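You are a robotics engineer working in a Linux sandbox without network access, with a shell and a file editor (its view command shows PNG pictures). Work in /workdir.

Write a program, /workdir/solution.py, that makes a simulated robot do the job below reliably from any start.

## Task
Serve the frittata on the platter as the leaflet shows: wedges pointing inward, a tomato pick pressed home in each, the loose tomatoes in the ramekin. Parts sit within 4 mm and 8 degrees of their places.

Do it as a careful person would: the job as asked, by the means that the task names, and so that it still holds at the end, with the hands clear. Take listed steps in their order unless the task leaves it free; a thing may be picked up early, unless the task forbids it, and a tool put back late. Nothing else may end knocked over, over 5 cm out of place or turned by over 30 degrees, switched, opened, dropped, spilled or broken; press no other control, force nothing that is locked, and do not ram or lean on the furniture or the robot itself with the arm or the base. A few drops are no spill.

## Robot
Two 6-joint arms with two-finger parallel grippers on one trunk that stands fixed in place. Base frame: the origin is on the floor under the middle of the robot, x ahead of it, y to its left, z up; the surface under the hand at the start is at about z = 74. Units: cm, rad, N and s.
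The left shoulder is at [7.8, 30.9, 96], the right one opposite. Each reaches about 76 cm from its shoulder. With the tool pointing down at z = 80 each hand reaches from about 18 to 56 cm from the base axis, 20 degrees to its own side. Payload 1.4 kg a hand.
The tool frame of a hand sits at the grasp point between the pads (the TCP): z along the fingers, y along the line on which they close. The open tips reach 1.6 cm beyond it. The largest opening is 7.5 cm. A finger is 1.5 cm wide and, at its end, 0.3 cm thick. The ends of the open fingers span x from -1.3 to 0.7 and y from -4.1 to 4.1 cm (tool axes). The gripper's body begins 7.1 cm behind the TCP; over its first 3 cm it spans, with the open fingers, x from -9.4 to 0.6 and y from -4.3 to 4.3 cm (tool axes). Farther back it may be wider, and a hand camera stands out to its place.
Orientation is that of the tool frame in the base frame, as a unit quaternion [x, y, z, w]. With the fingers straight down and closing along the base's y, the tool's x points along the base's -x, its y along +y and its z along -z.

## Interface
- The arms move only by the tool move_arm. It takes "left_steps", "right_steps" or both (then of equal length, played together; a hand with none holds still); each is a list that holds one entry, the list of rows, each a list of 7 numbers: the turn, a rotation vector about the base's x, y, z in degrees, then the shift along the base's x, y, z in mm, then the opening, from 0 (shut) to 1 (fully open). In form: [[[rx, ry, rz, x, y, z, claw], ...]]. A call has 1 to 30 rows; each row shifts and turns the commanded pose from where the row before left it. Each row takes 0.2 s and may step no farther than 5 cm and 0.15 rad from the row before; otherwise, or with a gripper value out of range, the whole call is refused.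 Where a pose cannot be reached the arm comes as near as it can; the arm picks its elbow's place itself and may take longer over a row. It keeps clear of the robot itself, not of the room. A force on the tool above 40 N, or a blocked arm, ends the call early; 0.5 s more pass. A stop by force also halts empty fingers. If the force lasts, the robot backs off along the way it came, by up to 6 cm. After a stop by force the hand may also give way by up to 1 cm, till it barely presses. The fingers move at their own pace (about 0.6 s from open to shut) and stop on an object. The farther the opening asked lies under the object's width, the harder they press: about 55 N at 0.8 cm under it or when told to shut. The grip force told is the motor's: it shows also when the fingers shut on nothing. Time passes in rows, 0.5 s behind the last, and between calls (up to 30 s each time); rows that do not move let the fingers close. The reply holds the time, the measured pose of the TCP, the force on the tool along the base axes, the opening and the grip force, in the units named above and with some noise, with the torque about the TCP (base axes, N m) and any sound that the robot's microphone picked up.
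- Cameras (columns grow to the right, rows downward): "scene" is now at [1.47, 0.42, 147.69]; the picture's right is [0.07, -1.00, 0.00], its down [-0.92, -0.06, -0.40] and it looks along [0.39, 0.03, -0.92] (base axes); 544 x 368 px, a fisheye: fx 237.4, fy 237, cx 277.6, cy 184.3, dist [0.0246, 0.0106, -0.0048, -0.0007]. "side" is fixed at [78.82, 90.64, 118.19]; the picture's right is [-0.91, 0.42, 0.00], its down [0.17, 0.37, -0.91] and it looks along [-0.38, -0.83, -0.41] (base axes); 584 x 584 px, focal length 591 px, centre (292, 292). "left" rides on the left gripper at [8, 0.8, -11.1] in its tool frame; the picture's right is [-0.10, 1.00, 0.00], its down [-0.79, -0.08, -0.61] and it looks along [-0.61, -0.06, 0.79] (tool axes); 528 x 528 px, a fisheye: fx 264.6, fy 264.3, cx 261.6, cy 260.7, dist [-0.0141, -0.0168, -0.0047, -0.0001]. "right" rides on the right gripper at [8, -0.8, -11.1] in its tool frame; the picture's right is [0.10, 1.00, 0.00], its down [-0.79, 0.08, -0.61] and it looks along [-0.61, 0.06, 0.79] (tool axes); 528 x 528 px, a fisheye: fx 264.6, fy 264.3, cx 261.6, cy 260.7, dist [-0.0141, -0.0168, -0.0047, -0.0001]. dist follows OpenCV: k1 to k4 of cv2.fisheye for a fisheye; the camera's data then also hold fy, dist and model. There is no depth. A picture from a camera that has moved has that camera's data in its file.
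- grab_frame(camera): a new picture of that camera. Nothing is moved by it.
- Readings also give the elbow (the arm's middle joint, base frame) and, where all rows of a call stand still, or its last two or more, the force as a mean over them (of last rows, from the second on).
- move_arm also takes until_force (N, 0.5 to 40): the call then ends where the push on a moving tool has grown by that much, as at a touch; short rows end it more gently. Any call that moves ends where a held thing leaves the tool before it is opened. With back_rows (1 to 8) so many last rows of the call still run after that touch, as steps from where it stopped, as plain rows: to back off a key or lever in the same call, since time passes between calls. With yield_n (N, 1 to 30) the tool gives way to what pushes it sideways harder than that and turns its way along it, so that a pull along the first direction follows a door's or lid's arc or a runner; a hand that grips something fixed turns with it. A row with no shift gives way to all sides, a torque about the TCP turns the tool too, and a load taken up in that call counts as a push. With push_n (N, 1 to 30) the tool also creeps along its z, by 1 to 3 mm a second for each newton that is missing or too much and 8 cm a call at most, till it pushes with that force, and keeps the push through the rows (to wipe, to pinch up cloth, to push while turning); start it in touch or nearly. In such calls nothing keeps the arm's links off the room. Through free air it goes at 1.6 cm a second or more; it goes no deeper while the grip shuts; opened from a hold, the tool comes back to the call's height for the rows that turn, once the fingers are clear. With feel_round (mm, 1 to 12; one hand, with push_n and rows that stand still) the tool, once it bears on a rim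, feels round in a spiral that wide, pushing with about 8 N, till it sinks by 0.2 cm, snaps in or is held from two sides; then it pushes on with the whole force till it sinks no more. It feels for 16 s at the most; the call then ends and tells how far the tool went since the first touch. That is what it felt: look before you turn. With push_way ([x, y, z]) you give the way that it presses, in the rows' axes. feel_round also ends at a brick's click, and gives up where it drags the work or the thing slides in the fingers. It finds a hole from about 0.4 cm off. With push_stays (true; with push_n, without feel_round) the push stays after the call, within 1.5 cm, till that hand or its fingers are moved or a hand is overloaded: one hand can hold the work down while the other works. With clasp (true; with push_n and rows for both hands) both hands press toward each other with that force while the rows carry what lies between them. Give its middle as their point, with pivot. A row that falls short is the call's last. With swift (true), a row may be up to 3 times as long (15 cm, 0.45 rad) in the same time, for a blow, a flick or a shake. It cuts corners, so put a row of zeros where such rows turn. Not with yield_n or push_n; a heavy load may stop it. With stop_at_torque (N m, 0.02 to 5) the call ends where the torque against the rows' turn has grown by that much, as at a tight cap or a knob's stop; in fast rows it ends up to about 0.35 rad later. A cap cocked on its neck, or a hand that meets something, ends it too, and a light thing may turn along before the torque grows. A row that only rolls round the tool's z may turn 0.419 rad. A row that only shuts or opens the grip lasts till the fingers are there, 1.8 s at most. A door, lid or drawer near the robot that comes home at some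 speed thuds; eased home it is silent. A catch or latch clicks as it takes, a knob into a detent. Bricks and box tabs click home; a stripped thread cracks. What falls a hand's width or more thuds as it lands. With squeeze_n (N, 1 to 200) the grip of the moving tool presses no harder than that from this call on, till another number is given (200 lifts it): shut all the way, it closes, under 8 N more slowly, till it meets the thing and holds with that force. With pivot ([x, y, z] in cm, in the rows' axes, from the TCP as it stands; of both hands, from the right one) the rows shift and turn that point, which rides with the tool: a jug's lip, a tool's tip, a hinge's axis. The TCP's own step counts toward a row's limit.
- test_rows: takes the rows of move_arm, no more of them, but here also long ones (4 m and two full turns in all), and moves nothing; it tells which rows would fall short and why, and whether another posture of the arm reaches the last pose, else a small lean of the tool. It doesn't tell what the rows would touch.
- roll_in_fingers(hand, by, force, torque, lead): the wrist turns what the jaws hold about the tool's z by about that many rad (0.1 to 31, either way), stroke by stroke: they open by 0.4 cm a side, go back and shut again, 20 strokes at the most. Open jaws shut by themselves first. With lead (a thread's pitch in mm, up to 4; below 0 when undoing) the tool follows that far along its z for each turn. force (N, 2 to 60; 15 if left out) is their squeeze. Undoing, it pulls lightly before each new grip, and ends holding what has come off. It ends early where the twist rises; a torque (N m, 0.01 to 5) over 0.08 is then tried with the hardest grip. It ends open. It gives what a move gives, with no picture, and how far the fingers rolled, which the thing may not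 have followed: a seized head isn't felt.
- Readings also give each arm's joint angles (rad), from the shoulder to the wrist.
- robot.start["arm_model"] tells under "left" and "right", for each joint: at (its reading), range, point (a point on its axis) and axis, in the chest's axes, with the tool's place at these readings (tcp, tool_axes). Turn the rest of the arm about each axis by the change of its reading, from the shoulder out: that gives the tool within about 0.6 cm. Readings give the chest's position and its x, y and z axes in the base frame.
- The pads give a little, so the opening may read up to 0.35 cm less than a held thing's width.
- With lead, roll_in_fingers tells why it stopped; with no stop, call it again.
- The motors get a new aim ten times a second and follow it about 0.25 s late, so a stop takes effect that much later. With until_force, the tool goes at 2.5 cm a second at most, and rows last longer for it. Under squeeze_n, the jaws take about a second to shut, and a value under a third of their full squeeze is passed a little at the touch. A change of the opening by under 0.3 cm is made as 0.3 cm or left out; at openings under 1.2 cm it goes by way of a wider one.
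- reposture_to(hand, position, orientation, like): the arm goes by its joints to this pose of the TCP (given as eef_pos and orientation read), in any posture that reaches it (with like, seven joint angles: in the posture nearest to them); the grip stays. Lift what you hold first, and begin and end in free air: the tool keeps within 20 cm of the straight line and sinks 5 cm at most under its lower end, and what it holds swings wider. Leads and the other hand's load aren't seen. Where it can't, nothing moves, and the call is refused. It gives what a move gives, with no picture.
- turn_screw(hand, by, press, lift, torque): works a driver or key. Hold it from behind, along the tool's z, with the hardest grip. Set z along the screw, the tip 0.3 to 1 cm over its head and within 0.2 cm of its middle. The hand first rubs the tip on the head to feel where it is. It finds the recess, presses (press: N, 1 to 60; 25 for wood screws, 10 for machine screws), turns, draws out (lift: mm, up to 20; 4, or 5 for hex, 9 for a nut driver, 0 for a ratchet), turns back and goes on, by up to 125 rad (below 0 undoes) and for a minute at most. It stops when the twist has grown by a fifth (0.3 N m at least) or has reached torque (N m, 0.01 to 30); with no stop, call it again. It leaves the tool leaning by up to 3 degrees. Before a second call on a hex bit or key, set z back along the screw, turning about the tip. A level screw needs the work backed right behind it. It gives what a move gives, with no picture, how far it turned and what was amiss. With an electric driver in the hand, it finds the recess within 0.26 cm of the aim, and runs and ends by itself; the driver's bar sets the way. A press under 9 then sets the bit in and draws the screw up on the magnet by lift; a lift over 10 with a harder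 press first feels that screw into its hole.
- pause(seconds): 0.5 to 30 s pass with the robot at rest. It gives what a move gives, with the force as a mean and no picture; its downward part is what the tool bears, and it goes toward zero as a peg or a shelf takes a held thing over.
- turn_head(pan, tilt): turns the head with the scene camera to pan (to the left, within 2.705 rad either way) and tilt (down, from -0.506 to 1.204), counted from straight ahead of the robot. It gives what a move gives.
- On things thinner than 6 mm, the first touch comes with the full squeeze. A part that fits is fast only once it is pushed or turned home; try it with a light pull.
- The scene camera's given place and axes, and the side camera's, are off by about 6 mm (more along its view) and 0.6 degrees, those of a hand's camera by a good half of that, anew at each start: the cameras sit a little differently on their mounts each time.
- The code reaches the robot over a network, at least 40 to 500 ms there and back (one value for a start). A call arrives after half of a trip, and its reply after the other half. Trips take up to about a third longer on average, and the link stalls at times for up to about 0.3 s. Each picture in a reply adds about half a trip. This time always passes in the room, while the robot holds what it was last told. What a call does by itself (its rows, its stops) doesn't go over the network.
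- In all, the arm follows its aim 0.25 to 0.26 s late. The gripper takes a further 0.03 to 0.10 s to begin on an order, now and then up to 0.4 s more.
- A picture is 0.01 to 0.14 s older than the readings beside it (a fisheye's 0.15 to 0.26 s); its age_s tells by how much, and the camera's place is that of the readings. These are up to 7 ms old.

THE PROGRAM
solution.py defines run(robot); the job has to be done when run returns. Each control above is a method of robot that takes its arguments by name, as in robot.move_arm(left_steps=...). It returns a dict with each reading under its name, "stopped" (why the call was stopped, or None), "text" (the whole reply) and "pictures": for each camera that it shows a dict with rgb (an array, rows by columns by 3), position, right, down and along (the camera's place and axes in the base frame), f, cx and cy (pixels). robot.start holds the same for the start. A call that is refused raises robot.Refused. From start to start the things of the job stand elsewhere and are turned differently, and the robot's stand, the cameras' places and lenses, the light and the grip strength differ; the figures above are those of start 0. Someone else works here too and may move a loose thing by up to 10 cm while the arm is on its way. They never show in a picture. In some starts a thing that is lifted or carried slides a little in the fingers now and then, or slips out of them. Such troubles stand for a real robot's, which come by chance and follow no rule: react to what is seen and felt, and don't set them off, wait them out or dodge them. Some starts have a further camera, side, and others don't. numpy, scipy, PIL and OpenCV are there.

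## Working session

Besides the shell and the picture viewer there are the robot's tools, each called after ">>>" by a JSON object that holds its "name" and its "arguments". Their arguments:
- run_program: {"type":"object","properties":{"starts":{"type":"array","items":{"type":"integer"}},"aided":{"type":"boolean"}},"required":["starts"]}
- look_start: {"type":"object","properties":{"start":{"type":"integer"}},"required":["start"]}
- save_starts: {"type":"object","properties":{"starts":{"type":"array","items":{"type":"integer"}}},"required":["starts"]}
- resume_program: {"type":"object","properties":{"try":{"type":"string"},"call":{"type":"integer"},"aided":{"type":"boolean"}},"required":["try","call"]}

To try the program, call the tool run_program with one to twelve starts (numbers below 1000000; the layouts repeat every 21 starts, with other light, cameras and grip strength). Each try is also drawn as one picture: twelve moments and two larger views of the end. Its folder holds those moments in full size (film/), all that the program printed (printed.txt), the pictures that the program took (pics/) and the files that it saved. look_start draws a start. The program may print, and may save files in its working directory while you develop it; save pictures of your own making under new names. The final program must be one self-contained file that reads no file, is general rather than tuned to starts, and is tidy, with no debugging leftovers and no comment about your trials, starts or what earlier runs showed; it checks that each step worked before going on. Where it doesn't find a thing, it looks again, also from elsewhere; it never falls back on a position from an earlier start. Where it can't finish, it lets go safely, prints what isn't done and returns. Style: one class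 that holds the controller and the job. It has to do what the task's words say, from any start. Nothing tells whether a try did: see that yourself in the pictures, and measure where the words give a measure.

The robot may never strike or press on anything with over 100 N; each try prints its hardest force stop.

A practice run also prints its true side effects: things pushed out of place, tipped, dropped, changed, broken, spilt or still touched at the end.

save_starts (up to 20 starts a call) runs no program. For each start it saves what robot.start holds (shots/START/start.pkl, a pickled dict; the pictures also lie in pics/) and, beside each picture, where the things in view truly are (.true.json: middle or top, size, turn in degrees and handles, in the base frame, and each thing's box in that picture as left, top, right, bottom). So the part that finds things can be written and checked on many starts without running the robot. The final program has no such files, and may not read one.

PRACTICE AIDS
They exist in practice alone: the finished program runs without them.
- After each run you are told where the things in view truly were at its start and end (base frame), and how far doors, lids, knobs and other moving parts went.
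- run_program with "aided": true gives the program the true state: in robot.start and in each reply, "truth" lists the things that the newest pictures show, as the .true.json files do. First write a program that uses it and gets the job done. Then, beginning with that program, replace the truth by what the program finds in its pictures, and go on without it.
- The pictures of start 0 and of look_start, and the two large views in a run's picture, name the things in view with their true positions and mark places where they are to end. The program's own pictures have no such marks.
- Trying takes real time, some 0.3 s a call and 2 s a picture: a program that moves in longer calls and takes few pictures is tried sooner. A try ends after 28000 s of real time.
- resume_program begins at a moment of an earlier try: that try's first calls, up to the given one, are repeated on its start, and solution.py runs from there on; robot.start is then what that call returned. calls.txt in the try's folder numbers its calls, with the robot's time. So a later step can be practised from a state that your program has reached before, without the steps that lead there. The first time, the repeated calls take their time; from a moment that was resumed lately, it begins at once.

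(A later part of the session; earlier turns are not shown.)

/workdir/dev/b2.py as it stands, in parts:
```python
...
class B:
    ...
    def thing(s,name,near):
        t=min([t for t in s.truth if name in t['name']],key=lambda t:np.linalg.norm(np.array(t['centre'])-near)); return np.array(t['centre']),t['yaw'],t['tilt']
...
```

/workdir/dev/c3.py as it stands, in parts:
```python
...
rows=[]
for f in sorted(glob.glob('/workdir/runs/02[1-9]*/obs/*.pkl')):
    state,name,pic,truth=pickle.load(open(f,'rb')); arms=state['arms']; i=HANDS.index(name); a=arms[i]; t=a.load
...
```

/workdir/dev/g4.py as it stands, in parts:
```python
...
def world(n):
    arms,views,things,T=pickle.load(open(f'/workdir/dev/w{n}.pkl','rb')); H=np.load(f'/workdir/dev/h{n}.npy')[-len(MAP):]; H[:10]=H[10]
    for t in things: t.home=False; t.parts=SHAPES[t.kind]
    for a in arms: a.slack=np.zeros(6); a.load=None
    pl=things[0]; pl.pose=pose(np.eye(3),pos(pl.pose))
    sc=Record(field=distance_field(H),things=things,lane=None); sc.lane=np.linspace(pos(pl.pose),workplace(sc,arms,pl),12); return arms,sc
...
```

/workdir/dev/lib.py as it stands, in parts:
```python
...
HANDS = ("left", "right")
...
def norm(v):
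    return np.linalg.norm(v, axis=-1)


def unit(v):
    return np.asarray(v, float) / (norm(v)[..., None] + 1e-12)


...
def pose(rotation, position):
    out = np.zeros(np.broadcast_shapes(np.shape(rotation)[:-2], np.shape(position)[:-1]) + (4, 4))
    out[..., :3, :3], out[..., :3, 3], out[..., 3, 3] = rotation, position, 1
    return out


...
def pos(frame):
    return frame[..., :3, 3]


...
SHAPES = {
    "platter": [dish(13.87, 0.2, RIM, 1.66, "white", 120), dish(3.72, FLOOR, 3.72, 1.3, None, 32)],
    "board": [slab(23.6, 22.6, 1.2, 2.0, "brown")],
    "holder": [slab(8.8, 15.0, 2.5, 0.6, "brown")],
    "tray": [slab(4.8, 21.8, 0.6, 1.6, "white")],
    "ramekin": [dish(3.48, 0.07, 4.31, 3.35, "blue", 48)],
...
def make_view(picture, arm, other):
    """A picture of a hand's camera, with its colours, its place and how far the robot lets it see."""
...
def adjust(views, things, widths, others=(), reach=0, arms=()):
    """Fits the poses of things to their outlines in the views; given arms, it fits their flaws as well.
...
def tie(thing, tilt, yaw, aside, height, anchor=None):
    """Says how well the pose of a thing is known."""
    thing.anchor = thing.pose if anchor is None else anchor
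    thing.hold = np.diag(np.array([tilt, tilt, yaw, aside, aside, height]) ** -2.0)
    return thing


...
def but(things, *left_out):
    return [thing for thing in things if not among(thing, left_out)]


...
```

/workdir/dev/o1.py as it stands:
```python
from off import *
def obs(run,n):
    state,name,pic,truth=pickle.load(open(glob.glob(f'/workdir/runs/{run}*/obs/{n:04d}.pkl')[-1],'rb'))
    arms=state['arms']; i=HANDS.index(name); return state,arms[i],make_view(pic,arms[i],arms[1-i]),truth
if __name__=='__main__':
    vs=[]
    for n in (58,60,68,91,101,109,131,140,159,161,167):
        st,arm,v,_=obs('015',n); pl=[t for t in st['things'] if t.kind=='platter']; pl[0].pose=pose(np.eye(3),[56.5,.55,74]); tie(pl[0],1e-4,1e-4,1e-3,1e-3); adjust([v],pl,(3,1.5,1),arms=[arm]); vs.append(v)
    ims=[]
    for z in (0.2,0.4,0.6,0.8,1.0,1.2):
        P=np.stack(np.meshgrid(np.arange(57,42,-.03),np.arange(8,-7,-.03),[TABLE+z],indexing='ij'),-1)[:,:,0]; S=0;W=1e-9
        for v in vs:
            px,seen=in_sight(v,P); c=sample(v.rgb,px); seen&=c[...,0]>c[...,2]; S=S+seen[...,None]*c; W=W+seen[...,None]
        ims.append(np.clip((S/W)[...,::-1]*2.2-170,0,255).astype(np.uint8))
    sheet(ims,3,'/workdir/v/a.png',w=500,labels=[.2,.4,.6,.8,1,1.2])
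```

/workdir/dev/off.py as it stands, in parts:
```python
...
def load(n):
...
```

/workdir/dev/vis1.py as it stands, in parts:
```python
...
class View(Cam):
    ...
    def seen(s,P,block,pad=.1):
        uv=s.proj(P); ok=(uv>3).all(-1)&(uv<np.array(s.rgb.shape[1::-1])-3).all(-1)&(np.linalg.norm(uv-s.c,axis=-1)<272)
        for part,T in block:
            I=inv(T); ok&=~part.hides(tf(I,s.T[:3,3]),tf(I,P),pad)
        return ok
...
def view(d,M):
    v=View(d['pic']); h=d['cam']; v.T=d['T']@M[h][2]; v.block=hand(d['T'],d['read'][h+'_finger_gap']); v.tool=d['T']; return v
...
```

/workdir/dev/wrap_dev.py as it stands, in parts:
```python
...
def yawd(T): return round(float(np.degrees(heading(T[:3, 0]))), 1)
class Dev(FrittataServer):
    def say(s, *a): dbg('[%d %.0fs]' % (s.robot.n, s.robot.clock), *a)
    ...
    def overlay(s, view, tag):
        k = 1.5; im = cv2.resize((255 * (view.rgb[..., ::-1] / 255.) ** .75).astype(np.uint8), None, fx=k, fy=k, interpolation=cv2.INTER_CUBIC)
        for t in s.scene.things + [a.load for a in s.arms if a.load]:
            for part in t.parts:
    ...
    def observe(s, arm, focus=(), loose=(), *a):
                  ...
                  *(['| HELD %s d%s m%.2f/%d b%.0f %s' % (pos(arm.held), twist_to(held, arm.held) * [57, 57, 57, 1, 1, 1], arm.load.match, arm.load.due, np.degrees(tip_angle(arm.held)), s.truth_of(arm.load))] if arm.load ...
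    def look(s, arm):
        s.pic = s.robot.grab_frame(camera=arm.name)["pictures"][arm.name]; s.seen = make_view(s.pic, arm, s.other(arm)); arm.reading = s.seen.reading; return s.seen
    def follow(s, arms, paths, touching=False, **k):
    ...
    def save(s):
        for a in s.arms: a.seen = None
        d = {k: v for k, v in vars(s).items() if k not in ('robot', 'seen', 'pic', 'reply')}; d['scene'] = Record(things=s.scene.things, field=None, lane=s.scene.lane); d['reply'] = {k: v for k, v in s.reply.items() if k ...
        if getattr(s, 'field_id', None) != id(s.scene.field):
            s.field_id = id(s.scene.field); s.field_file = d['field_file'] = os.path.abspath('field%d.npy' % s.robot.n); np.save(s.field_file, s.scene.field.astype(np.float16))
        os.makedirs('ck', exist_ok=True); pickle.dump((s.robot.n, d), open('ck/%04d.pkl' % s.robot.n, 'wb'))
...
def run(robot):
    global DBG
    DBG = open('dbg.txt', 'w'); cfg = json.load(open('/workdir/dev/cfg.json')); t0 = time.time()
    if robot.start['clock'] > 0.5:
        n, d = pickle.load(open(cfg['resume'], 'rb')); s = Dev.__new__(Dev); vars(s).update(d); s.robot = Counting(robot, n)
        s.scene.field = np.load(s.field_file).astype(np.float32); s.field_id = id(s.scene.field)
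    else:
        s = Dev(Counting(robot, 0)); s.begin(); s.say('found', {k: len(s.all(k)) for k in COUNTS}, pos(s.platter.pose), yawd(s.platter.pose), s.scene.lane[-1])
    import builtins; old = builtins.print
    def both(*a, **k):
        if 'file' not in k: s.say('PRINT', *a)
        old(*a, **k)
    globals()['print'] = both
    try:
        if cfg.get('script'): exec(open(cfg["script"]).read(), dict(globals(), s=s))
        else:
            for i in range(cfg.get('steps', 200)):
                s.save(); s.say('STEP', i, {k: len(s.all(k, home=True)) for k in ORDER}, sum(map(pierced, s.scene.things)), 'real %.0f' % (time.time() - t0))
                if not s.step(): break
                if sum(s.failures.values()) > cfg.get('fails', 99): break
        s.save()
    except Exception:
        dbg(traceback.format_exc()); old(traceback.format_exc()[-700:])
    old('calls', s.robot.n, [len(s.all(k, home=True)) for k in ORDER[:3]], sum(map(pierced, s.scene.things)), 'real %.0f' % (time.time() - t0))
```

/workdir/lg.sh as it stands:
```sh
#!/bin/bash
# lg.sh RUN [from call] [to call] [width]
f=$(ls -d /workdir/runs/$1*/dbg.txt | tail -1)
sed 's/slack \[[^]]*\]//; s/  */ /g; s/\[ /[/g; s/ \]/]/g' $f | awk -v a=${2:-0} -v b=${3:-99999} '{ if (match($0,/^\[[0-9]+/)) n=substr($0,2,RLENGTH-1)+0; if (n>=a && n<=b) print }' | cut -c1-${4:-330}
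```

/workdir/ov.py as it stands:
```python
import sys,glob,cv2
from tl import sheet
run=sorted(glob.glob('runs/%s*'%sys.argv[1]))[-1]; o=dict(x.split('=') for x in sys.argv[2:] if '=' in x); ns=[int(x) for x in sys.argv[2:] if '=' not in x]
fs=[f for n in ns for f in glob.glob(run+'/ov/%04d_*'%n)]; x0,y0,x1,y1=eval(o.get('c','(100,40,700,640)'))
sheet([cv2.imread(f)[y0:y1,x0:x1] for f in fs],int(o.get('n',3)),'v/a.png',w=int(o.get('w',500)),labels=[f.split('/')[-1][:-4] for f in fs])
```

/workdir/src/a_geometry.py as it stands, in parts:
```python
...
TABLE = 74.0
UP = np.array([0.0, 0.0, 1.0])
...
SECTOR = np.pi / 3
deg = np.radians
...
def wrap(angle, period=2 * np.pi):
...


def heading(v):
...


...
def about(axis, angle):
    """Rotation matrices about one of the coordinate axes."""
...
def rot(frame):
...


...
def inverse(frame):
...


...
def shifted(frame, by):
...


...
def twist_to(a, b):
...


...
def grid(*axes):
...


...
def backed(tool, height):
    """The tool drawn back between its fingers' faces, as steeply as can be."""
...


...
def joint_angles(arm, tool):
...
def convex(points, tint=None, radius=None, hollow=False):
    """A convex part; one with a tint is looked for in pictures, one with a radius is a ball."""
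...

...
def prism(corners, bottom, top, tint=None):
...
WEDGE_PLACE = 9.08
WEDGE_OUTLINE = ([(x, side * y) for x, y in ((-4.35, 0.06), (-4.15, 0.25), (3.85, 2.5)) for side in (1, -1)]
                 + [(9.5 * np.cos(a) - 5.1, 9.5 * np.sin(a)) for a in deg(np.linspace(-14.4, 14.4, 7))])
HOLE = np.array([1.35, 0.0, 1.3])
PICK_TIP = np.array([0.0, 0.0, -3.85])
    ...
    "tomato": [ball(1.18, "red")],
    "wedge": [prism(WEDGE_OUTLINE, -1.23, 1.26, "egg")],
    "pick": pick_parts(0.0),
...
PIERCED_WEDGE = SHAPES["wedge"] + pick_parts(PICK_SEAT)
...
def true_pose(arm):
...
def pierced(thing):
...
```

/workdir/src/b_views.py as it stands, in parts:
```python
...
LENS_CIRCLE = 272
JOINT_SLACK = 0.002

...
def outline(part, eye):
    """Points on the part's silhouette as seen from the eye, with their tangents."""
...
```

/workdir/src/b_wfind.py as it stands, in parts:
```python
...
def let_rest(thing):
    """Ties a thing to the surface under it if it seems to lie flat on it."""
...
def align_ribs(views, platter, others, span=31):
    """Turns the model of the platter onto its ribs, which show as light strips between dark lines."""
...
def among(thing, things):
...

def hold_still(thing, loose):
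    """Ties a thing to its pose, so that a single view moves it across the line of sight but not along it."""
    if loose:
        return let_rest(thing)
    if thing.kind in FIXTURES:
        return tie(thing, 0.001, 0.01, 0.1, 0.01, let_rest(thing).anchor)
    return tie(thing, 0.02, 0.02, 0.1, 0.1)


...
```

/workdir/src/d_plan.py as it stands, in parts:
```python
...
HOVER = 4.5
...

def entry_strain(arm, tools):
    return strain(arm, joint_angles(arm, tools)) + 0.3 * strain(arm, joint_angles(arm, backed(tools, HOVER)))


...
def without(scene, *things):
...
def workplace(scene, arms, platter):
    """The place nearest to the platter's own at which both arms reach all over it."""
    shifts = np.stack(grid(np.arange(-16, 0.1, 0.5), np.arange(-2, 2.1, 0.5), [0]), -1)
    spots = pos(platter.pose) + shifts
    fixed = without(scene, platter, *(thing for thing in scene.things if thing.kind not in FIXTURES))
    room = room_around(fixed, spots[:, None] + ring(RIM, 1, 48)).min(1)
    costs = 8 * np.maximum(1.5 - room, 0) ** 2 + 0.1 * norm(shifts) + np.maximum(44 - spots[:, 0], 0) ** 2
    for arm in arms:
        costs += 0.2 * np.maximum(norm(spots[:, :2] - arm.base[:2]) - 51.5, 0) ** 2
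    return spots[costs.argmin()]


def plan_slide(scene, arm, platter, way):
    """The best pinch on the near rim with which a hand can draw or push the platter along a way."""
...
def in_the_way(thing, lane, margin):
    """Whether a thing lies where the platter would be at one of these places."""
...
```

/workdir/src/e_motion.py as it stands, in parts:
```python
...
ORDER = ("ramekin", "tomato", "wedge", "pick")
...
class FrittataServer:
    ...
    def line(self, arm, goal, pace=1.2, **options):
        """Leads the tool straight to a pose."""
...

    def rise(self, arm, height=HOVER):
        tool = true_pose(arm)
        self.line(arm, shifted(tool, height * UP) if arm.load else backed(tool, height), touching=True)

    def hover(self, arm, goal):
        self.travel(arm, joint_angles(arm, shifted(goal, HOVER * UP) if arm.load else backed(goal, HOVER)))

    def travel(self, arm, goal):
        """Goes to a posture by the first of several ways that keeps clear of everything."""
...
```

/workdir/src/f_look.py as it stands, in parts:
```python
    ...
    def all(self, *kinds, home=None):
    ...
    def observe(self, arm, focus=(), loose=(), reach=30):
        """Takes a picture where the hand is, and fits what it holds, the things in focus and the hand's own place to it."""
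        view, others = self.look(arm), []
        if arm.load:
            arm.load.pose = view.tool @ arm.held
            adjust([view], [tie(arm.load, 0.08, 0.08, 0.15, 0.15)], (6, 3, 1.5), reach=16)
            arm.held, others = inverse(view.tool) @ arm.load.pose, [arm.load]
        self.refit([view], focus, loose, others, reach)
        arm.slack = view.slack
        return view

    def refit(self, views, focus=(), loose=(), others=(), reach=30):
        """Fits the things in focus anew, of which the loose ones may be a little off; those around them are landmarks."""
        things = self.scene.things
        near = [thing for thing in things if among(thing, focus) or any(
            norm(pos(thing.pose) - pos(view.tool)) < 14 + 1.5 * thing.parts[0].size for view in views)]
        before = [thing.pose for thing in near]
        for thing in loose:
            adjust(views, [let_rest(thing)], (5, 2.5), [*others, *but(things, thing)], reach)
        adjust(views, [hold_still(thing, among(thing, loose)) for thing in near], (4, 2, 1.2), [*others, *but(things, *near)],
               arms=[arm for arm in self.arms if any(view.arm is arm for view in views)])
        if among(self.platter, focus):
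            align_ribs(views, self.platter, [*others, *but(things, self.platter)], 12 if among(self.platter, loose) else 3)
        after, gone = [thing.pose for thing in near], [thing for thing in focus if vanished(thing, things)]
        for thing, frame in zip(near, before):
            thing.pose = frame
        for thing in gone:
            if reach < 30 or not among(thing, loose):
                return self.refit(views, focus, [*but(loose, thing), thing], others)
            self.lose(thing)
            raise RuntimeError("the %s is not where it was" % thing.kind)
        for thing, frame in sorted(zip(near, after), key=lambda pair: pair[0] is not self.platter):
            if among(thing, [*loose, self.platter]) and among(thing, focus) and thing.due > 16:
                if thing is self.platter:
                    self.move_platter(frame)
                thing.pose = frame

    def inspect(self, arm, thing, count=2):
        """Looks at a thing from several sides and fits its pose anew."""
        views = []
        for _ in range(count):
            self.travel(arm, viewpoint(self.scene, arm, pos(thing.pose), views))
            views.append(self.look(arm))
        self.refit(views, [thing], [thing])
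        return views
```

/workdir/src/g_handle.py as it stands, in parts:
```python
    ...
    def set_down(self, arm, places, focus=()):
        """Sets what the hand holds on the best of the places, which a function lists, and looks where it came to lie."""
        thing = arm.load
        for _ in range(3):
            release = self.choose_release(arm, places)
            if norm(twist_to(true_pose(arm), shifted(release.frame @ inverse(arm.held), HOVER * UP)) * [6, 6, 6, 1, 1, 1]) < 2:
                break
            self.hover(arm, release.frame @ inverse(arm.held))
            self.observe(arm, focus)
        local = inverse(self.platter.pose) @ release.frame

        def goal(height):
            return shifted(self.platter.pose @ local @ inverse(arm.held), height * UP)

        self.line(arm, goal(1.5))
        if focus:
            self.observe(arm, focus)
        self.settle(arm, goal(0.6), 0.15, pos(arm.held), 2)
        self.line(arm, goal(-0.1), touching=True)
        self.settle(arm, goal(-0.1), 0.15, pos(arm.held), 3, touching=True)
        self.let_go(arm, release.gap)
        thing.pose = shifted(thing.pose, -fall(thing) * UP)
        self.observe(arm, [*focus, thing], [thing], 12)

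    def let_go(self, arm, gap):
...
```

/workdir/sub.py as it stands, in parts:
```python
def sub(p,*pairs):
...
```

```bash
cd /workdir/dev && cat > c4.py <<'EOF'
from o1 import *
rows={}
for f in sorted(glob.glob('/workdir/runs/02[1-9]*/obs/*.pkl')):
    state,name,pic,truth=pickle.load(open(f,'rb')); arms=state['arms']; i=HANDS.index(name); a=arms[i]
    t=a.load or (state['focus'][-1] if state['focus'] else None); things=state['things']; pl=state['platter']
    if t is None or t.kind=='platter': continue
    v=make_view(pic,a,arms[1-i])
    for u in things+[t]: u.parts=getattr(u,'parts',SHAPES[u.kind])
    if a.load: t.pose=v.tool@a.held
    tp=[u for u in truth if 'platter' in u['name']]; tw=[u for u in truth if u['name'].endswith(t.kind) and norm(np.array(u['centre'])[:2]-pos(t.pose)[:2])<2]
    if not tw: continue
    adjust([v],[tie(t,.08,.08,.5,.5)],(5,3,1.5),but(things,t),reach=16); adjust([v],[tie(t,.08,.08,.5,.5)],(1.2,),but(things,t))
    if t.match<.85 or t.shown<30: continue
    s=unit(pos(t.pose)-pos(v.eye)); dz=t.pose[2,3]-tw[0]['centre'][2]+(1.68 if t.kind=='ramekin' else 0)
    rows.setdefault((t.kind,name,'held' if a.load else 'rest',int(norm(pos(t.pose)-pos(v.eye))>16.5),f[18:24]),[]).append((dz,s[2],norm(pos(t.pose)-pos(v.eye))))
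for k in sorted(rows): r=np.array(rows[k]); print(k,len(r),np.median(r,0),'sd %.2f'%r[:,0].std())
EOF
python c4.py
```

```text
('pick', 'right', 'held', 0, 'start2') 3 [-0.33 -1.   14.67] sd 0.03
('pick', 'right', 'held', 0, 'start3') 1 [-0.08 -0.85 14.93] sd 0.00
('pick', 'right', 'held', 0, 'start8') 4 [ 0.   -0.87 14.85] sd 0.03
('pick', 'right', 'rest', 0, 'start2') 1 [-0.61 -1.   14.97] sd 0.00
('pick', 'right', 'rest', 0, 'start3') 1 [-0.28 -0.75 15.  ] sd 0.00
('pick', 'right', 'rest', 0, 'start8') 4 [-0.26 -0.95 14.93] sd 0.10
('pick', 'right', 'rest', 1, 'start2') 1 [-0.51 -1.   19.27] sd 0.00
('pick', 'right', 'rest', 1, 'start3') 2 [-0.27 -0.89 19.14] sd 0.28
('pick', 'right', 'rest', 1, 'start8') 7 [-0.3  -0.93 19.03] sd 0.25
('ramekin', 'right', 'held', 0, 'start2') 2 [-0.06 -0.39 15.89] sd 0.03
('ramekin', 'right', 'held', 1, 'start0') 2 [-0.07 -0.52 16.81] sd 0.03
('ramekin', 'right', 'held', 1, 'start8') 2 [-0.03 -0.63 16.93] sd 0.05
('ramekin', 'right', 'rest', 0, 'start2') 1 [-0.27 -0.36 16.11] sd 0.00
('ramekin', 'right', 'rest', 1, 'start0') 2 [-0.37 -0.59 18.71] sd 0.06
('ramekin', 'right', 'rest', 1, 'start2') 1 [-0.21 -0.55 18.56] sd 0.00
('ramekin', 'right', 'rest', 1, 'start8') 2 [-0.07 -0.67 18.31] sd 0.02
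('tomato', 'right', 'rest', 0, 'start8') 2 [ 0.04 -0.45 15.98] sd 0.09
('tomato', 'right', 'rest', 1, 'start0') 5 [-0.17 -0.78 18.38] sd 0.20
('tomato', 'right', 'rest', 1, 'start2') 2 [-0.05 -0.8  17.78] sd 0.11
('tomato', 'right', 'rest', 1, 'start8') 5 [-0.09 -0.62 17.01] sd 0.31
('wedge', 'left', 'held', 0, 'start0') 11 [-0.14 -0.64 16.15] sd 0.06
('wedge', 'left', 'held', 0, 'start2') 14 [ 0.05 -0.61 14.43] sd 0.04
('wedge', 'left', 'held', 0, 'start3') 4 [-0.05 -0.53 15.15] sd 0.03
('wedge', 'left', 'held', 0, 'start8') 42 [-0.12 -0.67 15.23] sd 0.22
('wedge', 'left', 'held', 1, 'start0') 1 [-0.21 -0.66 16.52] sd 0.00
('wedge', 'left', 'held', 1, 'start8') 1 [-0.18 -0.74 16.61] sd 0.00
('wedge', 'left', 'rest', 0, 'start0') 9 [-0.11 -0.66 16.02] sd 0.05
('wedge', 'left', 'rest', 0, 'start2') 17 [ 0.15 -0.59 15.  ] sd 0.20
('wedge', 'left', 'rest', 0, 'start3') 12 [ 0.18 -0.47 15.69] sd 0.08
('wedge', 'left', 'rest', 0, 'start8') 39 [-0.14 -0.64 15.78] sd 0.12
('wedge', 'left', 'rest', 1, 'start0') 20 [-0.03 -0.77 18.99] sd 0.11
('wedge', 'left', 'rest', 1, 'start2') 24 [ 0.05 -0.74 17.54] sd 0.15
('wedge', 'left', 'rest', 1, 'start3') 14 [-0.06 -0.67 20.76] sd 0.09
('wedge', 'left', 'rest', 1, 'start8') 69 [-0.01 -0.8  18.5 ] sd 0.13
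('wedge', 'right', 'rest', 0, 'start2') 2 [-0.03 -0.51 15.29] sd 0.01
```

```bash
cd /workdir && python - <<'EOF'
from sub import sub
sub('src/a_geometry.py','''WEDGE_OUTLINE = ([(x, side * y) for x, y in ((-4.35, 0.06), (-4.15, 0.25), (3.85, 2.5)) for side in (1, -1)]
                 + [(9.5 * np.cos(a) - 5.1, 9.5 * np.sin(a)) for a in deg(np.linspace(-14.4, 14.4, 7))])
''','''# Half of a wedge's outline, at mid height and at its faces; the edges between are rounded off.
WEDGE_OUTLINE = np.array([[(-4.32, 0.05), (-4.18, 0.235), (3.85, 2.485), (4.02, 2.39), (4.27, 1.2), (4.36, 0)],
                          [(-4.23, 0.01), (-4.13, 0.15), (3.8, 2.4), (3.94, 2.34), (4.18, 1.2), (4.27, 0)]])
''','''    "wedge": [prism(WEDGE_OUTLINE, -1.23, 1.26, "egg")],''','''    "wedge": [convex([(x, side * y, z) for i, z in ((1, -1.24), (0, -1.15), (0, 1.18), (1, 1.27))
                      for x, y in WEDGE_OUTLINE[i] for side in (1, -1)], "egg")],''')
sub('src/e_motion.py','''        self.line(arm, shifted(tool, height * UP) if arm.load else backed(tool, height), touching=True)

    def hover(self, arm, goal):
        self.travel(arm, joint_angles(arm, shifted(goal, HOVER * UP) if arm.load else backed(goal, HOVER)))
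''','''        self.line(arm, raised(arm, tool, height), touching=True)

    def hover(self, arm, goal):
        self.travel(arm, joint_angles(arm, raised(arm, goal, HOVER)))
''','''    def rise(self, arm, height=HOVER):
        tool = true_pose(arm)
        self.line(arm, raised(arm, tool, height), touching=True)
''','''    def rise(self, arm):
        self.line(arm, raised(arm, true_pose(arm), HOVER), touching=True)
''')
sub('src/d_plan.py','''def entry_strain(''','''def raised(arm, tool, height):
    """The pose from which the hand comes down to this one. A wedge comes tip first, past the ramekin's flaring rim."""
    if not arm.load:
        return backed(tool, height)
    return shifted(tool, height * (UP + 0.2 * (arm.load.kind == "wedge") * rot(tool) @ arm.held[:3, 0]))


def entry_strain(''','''    shifts = np.stack(grid(np.arange(-16, 0.1, 0.5), np.arange(-2, 2.1, 0.5), [0]), -1)
    spots = pos(platter.pose) + shifts
''','''    spots = np.stack(grid(np.arange(41.5, 50, 0.5), platter.pose[1, 3] + np.arange(-3, 3.1, 0.5), [TABLE]), -1)
''','''    costs = 8 * np.maximum(1.5 - room, 0) ** 2 + 0.1 * norm(shifts) + np.maximum(44 - spots[:, 0], 0) ** 2
    for arm in arms:
        costs += 0.2 * np.maximum(norm(spots[:, :2] - arm.base[:2]) - 51.5, 0) ** 2
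''','''    costs = 8 * np.maximum(2 - room, 0) ** 2 + 0.02 * sum(norm(spots - arm.base) ** 2 for arm in arms)
''','"""The place nearest to the platter\'s own at which both arms reach all over it."""','"""A place for the platter at which both arms reach all over it."""')
sub('src/g_handle.py','''            if norm(twist_to(true_pose(arm), shifted(release.frame @ inverse(arm.held), HOVER * UP)) * [6, 6, 6, 1, 1, 1]) < 2:''','''            if norm(twist_to(true_pose(arm), raised(arm, release.frame @ inverse(arm.held), HOVER)) * [6, 6, 6, 1, 1, 1]) < 2:''',
'''            return shifted(self.platter.pose @ local @ inverse(arm.held), height * UP)
''','''            return raised(arm, self.platter.pose @ local @ inverse(arm.held), height)
''','''        self.observe(arm, [*focus, thing], [thing], 12)
''','''        if among(self.platter, focus):
            self.inspect(arm, thing)
        else:
            self.observe(arm, [*focus, thing], [thing], 12)
''')
sub('src/f_look.py','''            arm.load.pose = view.tool @ arm.held
            adjust([view], [tie(arm.load, 0.08, 0.08, 0.15, 0.15)], (6, 3, 1.5), reach=16)
            arm.held, others = inverse(view.tool) @ arm.load.pose, [arm.load]
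''','''            arm.load.pose, others = view.tool @ arm.held, [arm.load]
            adjust([view], [tie(arm.load, 0.08, 0.08, 0.15, 0.15)], (6, 3, 1.5), self.scene.things, reach=16)
            if arm.load.shown > 0.4 * len(outline(arm.load.parts[0], UP * 99)[0]) and arm.load.match > 0.6:
                arm.held = inverse(view.tool) @ arm.load.pose
            arm.load.pose = view.tool @ arm.held
''','''        if among(self.platter, focus):
            align_ribs(views, self.platter, [*others, *but(things, self.platter)], 12 if among(self.platter, loose) else 3)
''','''        kept = focus if len(views) > 1 else loose
        if among(self.platter, kept):
            align_ribs(views, self.platter, [*others, *but(things, self.platter)], 8 if among(self.platter, loose) else 3)
''','''            if among(thing, [*loose, self.platter]) and among(thing, focus) and thing.due > 16:''','''            if among(thing, kept) and among(thing, focus) and thing.due > 16:''',
'''        self.refit(views, [thing], [thing])
        return views''','''        self.refit(views, [self.platter, thing, *self.all("ramekin", "wedge", home=True)], [thing])''',
'''"""Looks at a thing from several sides and fits its pose anew."""''','''"""Looks down on a thing on the platter from several sides, and fits it and what is served there anew."""''')
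sub('src/b_wfind.py','''        return tie(thing, 0.001, 0.01, 0.1, 0.01, let_rest(thing).anchor)
    return tie(thing, 0.02, 0.02, 0.1, 0.1)''','''        return tie(thing, 0.001, 0.1 * leeway, leeway, 0.01, let_rest(thing).anchor)
    return tie(thing, 0.2 * leeway, 0.2 * leeway, leeway, 0.05)''','def hold_still(thing, loose):','def hold_still(thing, loose, leeway=0.1):')
sub('src/f_look.py','''[hold_still(thing, among(thing, loose)) for thing in near]''','''[hold_still(thing, among(thing, loose), 0.03 * len(views) ** 2) for thing in near]''')
sub('src/b_views.py','JOINT_SLACK = 0.002','JOINT_SLACK = 0.0025')
sub('dev/wrap_dev.py',"    def look(s, arm):","""    def inspect(s, arm, thing, *a):
        b = thing.pose; s.views = []
        try: super().inspect(arm, thing, *a)
        finally:
            for i, v in enumerate(s.views): s.overlay(v, 'i%d' % i)
            L = inverse(s.platter.pose) @ thing.pose; k = (np.floor(heading(pos(L)) / SECTOR) + .5) * SECTOR
            s.say('  INSPECT', thing.kind, 'd', twist_to(b, thing.pose) * [57, 57, 57, 1, 1, 1], 'm%.2f/%d' % (thing.match, thing.due), 'local', pos(L) @ about(2, k) - [9.08, 0, 2.1] if thing.kind == 'wedge' else pos(L), '%.0f' % np.degrees(wrap(heading(L[:3, 0]) - k)), 'platter', pos(s.platter.pose), yawd(s.platter.pose), 'elev', [round(np.degrees(np.arcsin(unit(pos(v.eye) - pos(thing.pose))[2]))) for v in s.views]); s.views = []
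    def look(s, arm):""","arm.reading = s.seen.reading; return s.seen","arm.reading = s.seen.reading; s.views = getattr(s, 'views', [])[-4:] + [s.seen]; return s.seen","('robot', 'seen', 'pic', 'reply')","('robot', 'seen', 'pic', 'reply', 'views')")
sub('dev/wrap_dev.py',"s.scene.field = np.load(s.field_file).astype(np.float32); s.field_id = id(s.scene.field)","""s.scene.field = np.load(s.field_file).astype(np.float32); s.field_id = id(s.scene.field)
        for t in s.scene.things: t.parts = PIERCED_WEDGE if pierced(t) else SHAPES[t.kind]
        if n == 48: s.scene.lane = np.linspace(pos(s.platter.pose), workplace(s.scene, s.arms, s.platter), 12)""")
EOF
./rs.sh 026_start8 48 200 5 /workdir/dev/s7.py; cd dev; python - <<'EOF'
from g4 import *
for n in range(20):
    arms,sc=world(n); pl=sc.things[0]; way=sc.lane[-1]-sc.lane[0]; s2=without(sc,*(t for t in sc.things if t.kind in ORDER and in_the_way(t,sc.lane,1.2)))
    print(n,sc.lane[0][:2].round(1),sc.lane[-1][:2].round(1),[(lambda p:p and round(p.cost,1))(plan_slide(s2,a,pl,way)) for a in arms])
EOF
```

```text
{"resume":"/workdir/runs/026_start8/ck/0048.pkl","steps":200,"fails":5,"script":"/workdir/dev/s7.py"}
2089 solution.py
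0 [56.6  0.6] [41.5  0.6] [np.float64(1.7), np.float64(1.7)]
1 [56.6 -3.9] [41.5 -0.9] [np.float64(1.6), np.float64(1.7)]
2 [56.5 -8.9] [41.5 -7.4] [np.float64(2.1), np.float64(1.7)]
3 [56.4 -9.2] [41.5 -8.7] [np.float64(2.1), np.float64(1.7)]
4 [56.7 -8.3] [41.5 -6.8] [np.float64(2.1), np.float64(1.7)]
5 [56.5  1.1] [41.5  1.1] [np.float64(1.7), np.float64(1.7)]
6 [56.7 -3.9] [41.5 -2.9] [np.float64(1.7), np.float64(1.7)]
7 [56.8  2.4] [41.5  1.4] [np.float64(1.7), np.float64(1.7)]
8 [56.6  1.3] [41.5  1.3] [np.float64(1.7), np.float64(1.7)]
9 [57.5  2.4] [41.5  0.9] [np.float64(1.7), np.float64(1.7)]
10 [56.7  0.7] [41.5  0.7] [np.float64(1.7), np.float64(1.7)]
11 [56.5  6.2] [41.5  6.2] [np.float64(1.7), np.float64(1.9)]
12 [56.6 -4.2] [41.5 -1.2] [np.float64(1.6), np.float64(1.7)]
13 [56.5  1.1] [41.5  1.1] [np.float64(1.7), np.float64(1.7)]
14 [56.6 -3.9] [41.5 -2.9] [np.float64(1.7), np.float64(1.7)]
15 [56.6  1. ] [41.5  1. ] [np.float64(1.7), np.float64(1.7)]
16 [56.5 -3.7] [41.5 -3.2] [np.float64(1.7), np.float64(1.7)]
17 [56.6  0.8] [41.5  0.8] [np.float64(1.7), np.float64(1.7)]
18 [56.6  1.3] [41.5  1.3] [np.float64(1.7), np.float64(1.7)]
19 [56.6  6.6] [41.5  6.6] [np.float64(1.7), np.float64(1.8)]
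```

>>> {"name": "resume_program", "arguments": {"try": "026_start8", "call": 48, "aided": true}}

```text
start 8: the program ran to its end; ended at 977 s after 326 calls; force stops 0; side effects: none; picture: runs/030_start8/film.png
truly, at the start (base frame, cm): serving platter middle [56.5, 1.0, 74.8], turned -90.0 degrees; salad ramekin middle [64.9, -22.4, 75.7], turned -86.0 degrees; salad tomato middle [39.2, -34.0, 75.2], turned 94.0 degrees; salad tomato middle [39.2, -44.2, 75.2], turned 157.0 degrees; salad tomato middle [67.8, -33.1, 75.2], turned -81.0 degrees; salad tomato middle [51.1, -45.5, 75.2], turned 84.0 degrees; frittata wedge middle [48.0, 38.1, 76.5], turned 9.0 degrees; frittata wedge middle [49.3, 30.2, 76.5], turned 9.0 degrees; frittata wedge middle [36.4, 25.4, 75.3], turned 8.0 degrees; frittata wedge middle [61.9, 45.6, 75.7], turned -172.0 degrees; frittata wedge middle [66.2, 37.0, 76.5], turned -152.0 degrees; frittata wedge middle [64.1, 25.8, 76.5], turned -44.0 degrees; tomato pick middle [47.6, -26.8, 75.2], turned -47.0 degrees; tomato pick middle [54.7, -38.4, 75.2], turned -2.0 degrees; tomato pick middle [32.6, -36.8, 75.2], turned -25.0 degrees; tomato pick middle [31.4, -5.6, 75.2], turned -14.0 degrees
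truly, at the end (base frame, cm): serving platter middle [53.8, 0.9, 74.8], turned -87.0 degrees; salad ramekin middle [53.7, 0.9, 76.5], turned -69.0 degrees; salad tomato middle [39.2, -34.0, 75.2], turned 94.0 degrees; salad tomato middle [39.2, -44.2, 75.2], turned 157.0 degrees; salad tomato middle [67.8, -33.1, 75.2], turned -81.0 degrees; salad tomato middle [51.1, -45.5, 75.2], turned 84.0 degrees; frittata wedge middle [46.0, -4.0, 76.1], turned -147.0 degrees; frittata wedge middle [53.2, -8.1, 76.1], turned -87.0 degrees; frittata wedge middle [61.3, -3.2, 76.1], turned -27.0 degrees; frittata wedge middle [45.8, 4.8, 76.1], turned 151.0 degrees; frittata wedge middle [52.4, 10.1, 76.1], turned 93.0 degrees; frittata wedge middle [60.5, 6.1, 76.1], turned 33.0 degrees; tomato pick middle [47.6, -26.8, 75.2], turned -47.0 degrees; tomato pick middle [54.7, -38.4, 75.2], turned -2.0 degrees; tomato pick middle [32.6, -36.8, 75.2], turned -25.0 degrees; tomato pick middle [31.2, -26.3, 75.2], turned -1.0 degrees
trying again: the platter is not where it was
calls 374 [1, 0, 6] 0 real 789
```

```bash
cd /workdir && ./lg.sh 030_start8 0 9999 230 | grep -v "release\|STEP\|settle\|obs\|fingers\|SET_DOWN\|PARK"
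```

```text
[48 0s] TAKE right pick [31.44 -5.25 75.21] gap 4.0 cost 1.7 ybt [-15. 0. -15.] at [-0. 0. 0.]
[57 143s] LAY_ASIDE
[65 161s] SLIDE_PLATTER
 TEXT 81 stopped in row 12 (right hand): the held thing left the tool; the commanded pose is now the measured one
[85 222s] PRINT trying again: the platter is not where it was
[85 222s] RECOVER
[85 222s] SEEK
[85 222s] SURVEY
[134 347s] SLIDE_PLATTER
[148 404s] TAKE right ramekin [64.99 -22.29 73.95] gap 2.6 cost 0.0 ybt [45. -15. 23.] at [-2.69 2.69 2.19]
[170 457s] INSPECT ramekin d [-0.4 -0.06 -0. 0.01 -0.25 -0.02] m0.69/160 local [0.15 -0.19 0.75] 41 platter [42.6 2.18 74.] 2.6 elev [78, 57]
[170 457s] TAKE right ramekin [42.76 1.99 74.75] gap 2.6 cost 1.5 ybt [45. -15. 15.] at [-1.99 3.23 2.21]
[191 506s] INSPECT ramekin d [-0.18 -0.21 0. 0.2 -0.29 0.02] m0.87/166 local [0.14 -0.21 0.84] 40 platter [42.58 2.19 73.99] 2.6 elev [78, 58]
[191 506s] TAKE left wedge [36.51 25.85 75.32] gap 5.9 cost 0.5 ybt [7. 0. 38.] at [0.77 0. -0.1]
[215 566s] INSPECT wedge d [0.03 0.08 -0.33 0.02 0.07 -0.03] m0.95/191 local [-0.03 -0.02 0.01] -1 platter [42.61 2.23 74.] 3.0 elev [72, 49]
[216 566s] TR [42.6, 1.8, 74.8] -87.0 [(5, -0.1, -0.0, 0)]
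[216 566s] TAKE left wedge [49.35 30.65 76.56] gap 5.9 cost 0.5 ybt [9. 0. 38.] at [0.84 0. 0.3]
[241 626s] INSPECT wedge d [0.38 -0.35 0.17 -0.03 0.02 -0.1] m0.93/196 local [0.08 0.01 0.] 0 platter [42.47 2.23 74.] 2.8 elev [77, 54]
[242 626s] TR [42.6, 1.8, 74.8] -87.0 [(4, 0.0, -0.2, 0), (5, -0.1, -0.0, 0)]
[242 626s] TAKE left wedge [64.17 26.24 76.47] gap 5.9 cost 0.5 ybt [-44. -0. 42.] at [0.89 -0. 0.3]
[264 679s] INSPECT wedge d [0.04 -0.08 -0.23 0.11 0.03 -0.04] m0.91/200 local [0.08 0.07 0.02] -0 platter [42.54 2.22 74.] 2.9 elev [85, 58]
[265 679s] TR [42.6, 1.8, 74.8] -87.0 [(0, 0.0, 0.1, 0), (4, 0.0, -0.2, 0), (5, -0.1, -0.0, 0)]
[265 679s] TAKE left wedge [48.14 38.54 76.53] gap 5.9 cost 0.8 ybt [9. 0. 30.] at [0.71 -0. 0.3]
[290 741s] INSPECT wedge d [0.28 -0.05 0.49 -0.05 0.11 0.11] m0.96/200 local [0.05 -0.13 0.3] -0 platter [42.56 2.19 74.01] 2.9 elev [71, 58]
[291 741s] TR [42.6, 1.8, 74.8] -87.0 [(0, 0.0, 0.1, 0), (3, 0.0, -0.1, -1), (4, 0.0, -0.2, 0), (5, -0.1, -0.0, 0)]
[291 741s] TAKE left wedge [66.29 37.38 76.48] gap 5.9 cost 2.4 ybt [27. 0. 38.] at [-0.06 -0. 0.3]
[315 799s] INSPECT wedge d [-0.02 -0.2 0.36 -0.04 0.02 0.04] m0.87/200 local [0.17 0.03 0.03] 0 platter [42.58 2.06 74.] 3.1 elev [85, 58]
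[316 799s] TR [42.6, 1.8, 74.8] -87.0 [(0, 0.0, 0.1, 0), (1, 0.1, 0.1, 0), (3, 0.0, -0.1, -1), (4, 0.0, -0.2, 0), (5, -0.1, -0.0, 0)]
[316 799s] TAKE left wedge [62. 45.91 75.82] gap 5.9 cost 4.9 ybt [-3. -15. 32.] at [0.06 -0. 0.3]
[342 863s] INSPECT wedge d [0.28 0.3 -1.51 0.04 -0.08 -0.06] m0.91/200 local [-0.09 0.06 0.03] -1 platter [42.63 2.01 74.] 3.0 elev [84, 54]
[343 863s] TR [42.6, 1.8, 74.8] -87.0 [(0, 0.0, 0.1, 0), (1, 0.1, 0.1, 0), (2, -0.0, 0.1, -1), (3, 0.0, -0.1, -1), (4, 0.0, -0.2, 0), (5, -0.1, -0.0, 0)]
[343 863s] SLIDE_PLATTER
[374 976s] TR [53.8, 0.9, 74.8] -87.0 [(0, -0.6, 0.7, 0), (1, 0.2, 0.9, 0), (2, -0.2, 0.2, -2), (3, 0.1, -0.1, 0), (4, -0.1, -1.1, 0), (5, -0.5, -0.2, 0)]
```

```bash
cd /workdir && ./lg.sh 030_start8 65 86 330 | grep -v STEP; ./lg.sh 030_start8 134 191 330 | grep  "obs"; python ov.py 030_start8 84 170 215 'c=(0,0,792,792)'
```

```text
[65 161s] obs r | pick [31.16 -26.04 75.19] 168.3 d[-2.64 8.85 0.79 0.15 -0. 0.03] m0.97/62 true [31.2, -26.3, 75.2] -1.0/102
[65 161s] SLIDE_PLATTER
[67 168s] obs r | platter [56.58 1.23 73.99] 0.0 d[-0.02 -0.08 0.14 -0.02 -0.07 -0.03] m0.92/90 true [56.5, 1.0, 74.8] -90.0/0
[68 171s] settle r 1 [0.06 0.14 0.14]
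[72 182s] settle r 4 [-0.15 -0.2 -0.28]
[74 185s] fingers 0.0 [(0.44, 31.5)]
 TEXT 81 stopped in row 12 (right hand): the held thing left the tool; the commanded pose is now the measured one
[83 219s] fingers 2.0 [(2.0, 0.1)]
[85 222s] obs r | platter [42.06 0.4 73.99] 0.0 d[0. 0. 0. 0. 0. 0.] m0.04/77 true [46.6, 0.0, 74.8] -91.0/0
[85 222s] PRINT trying again: the platter is not where it was
[85 222s] RECOVER
[85 222s] SEEK
[85 222s] SURVEY
[85 222s] PARK
[86 224s] PARK
[136 371s] obs l | platter [46.74 0.4 74.] -0.4 d[-0.21 0.01 0.47 0.12 0.01 -0.02] m0.97/103 true [46.6, 0.0, 74.8] -91.0/0
[148 404s] obs l | platter [42.71 2.11 74.] 3.4 d[0. 0.03 3.78 0.88 0.67 0.] m1.00/102 true [42.6, 1.8, 74.8] -87.0/0
[150 410s] obs r | ramekin [64.9 -22.23 74.01] 0.0 d[-0.04 -0.18 0. -0.09 0.06 0.06] m0.80/80 true [64.9, -22.4, 75.7] -86.0/0
[155 419s] obs r | ramekin [65.18 -22.03 74.02] 0.0 d[-0. -0.08 -0. 0.27 0.2 0.01] m0.86/63 true [65.1, -22.3, 75.8] -83.0/2
[159 433s] obs r | platter [42.71 2.11 74.] 3.4 d[0. 0. 0. 0. 0. 0.] m1.00/63 true [42.6, 1.8, 74.8] -87.0/0 | HELD [1.15 -3.13 3.96] d[1.04 0.82 -0.26 0.07 -0.05 -0.01] m0.94/63 b23 true [42.4, 1.4, 80.3] -70.0/2
[161 436s] obs r | platter [42.71 2.11 74.] 3.4 d[0. 0. 0. 0. 0. 0.] m1.00/66 true [42.6, 1.8, 74.8] -87.0/0 | HELD [1.15 -3.12 3.99] d[-0.55 -0.94 -1.6 -0. 0.02 0.03] m0.83/63 b23 true [42.4, 1.6, 77.7] -70.0/1
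[172 464s] obs r | ramekin [42.61 2.1 74.83] 13.4 d[0.14 0.01 0. -0.15 0.11 0.08] m0.81/78 true [42.6, 1.9, 76.5] -72.0/0
[179 478s] obs r | ramekin [42.67 2.32 74.83] 13.4 d[-0. -0.03 -0. 0.06 0.22 -0.] m0.82/61 true [42.7, 1.9, 76.6] -70.0/2
[182 484s] obs r | platter [42.6 2.18 74.] 2.6 d[0. 0. 0. 0. 0. 0.] m1.00/74 true [42.6, 1.8, 74.8] -87.0/0 | HELD [0.59 -2.95 4.16] d[-0.26 0.71 0.85 -0. -0.05 0.01] m0.72/61 b15 true [42.5, 1.7, 77.8] -71.0/2
```

View /workdir/v/a.png

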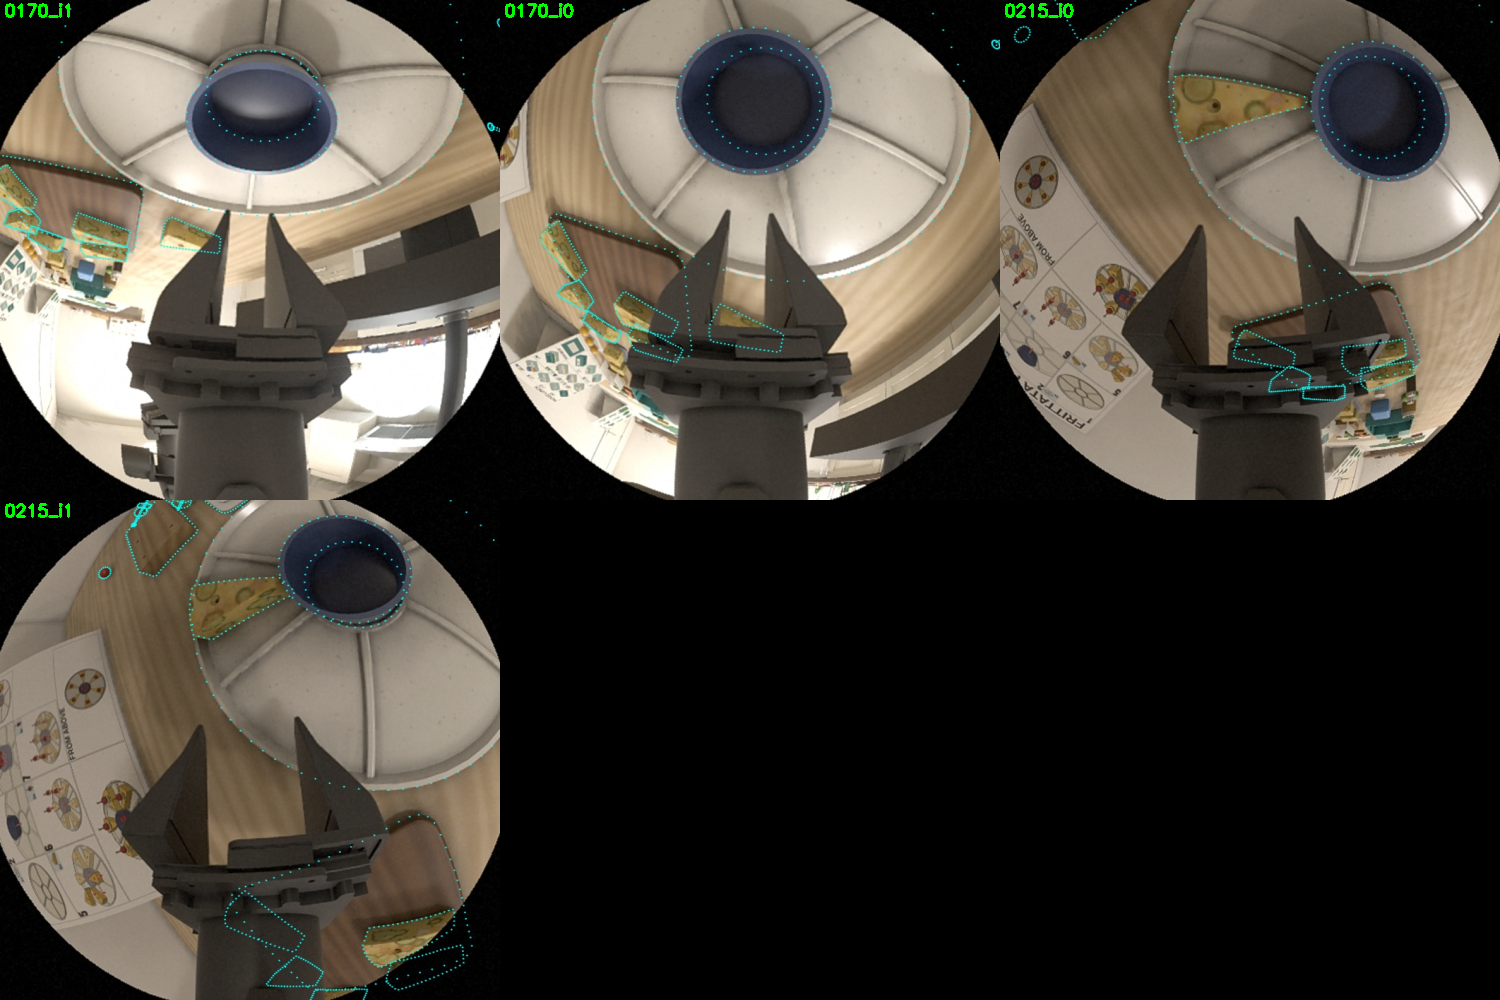

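```bash
cd /workdir && python ov.py 030_start8 191 170 'c=(60,0,720,460)' n=2 w=900
```

```text
(no output)
```

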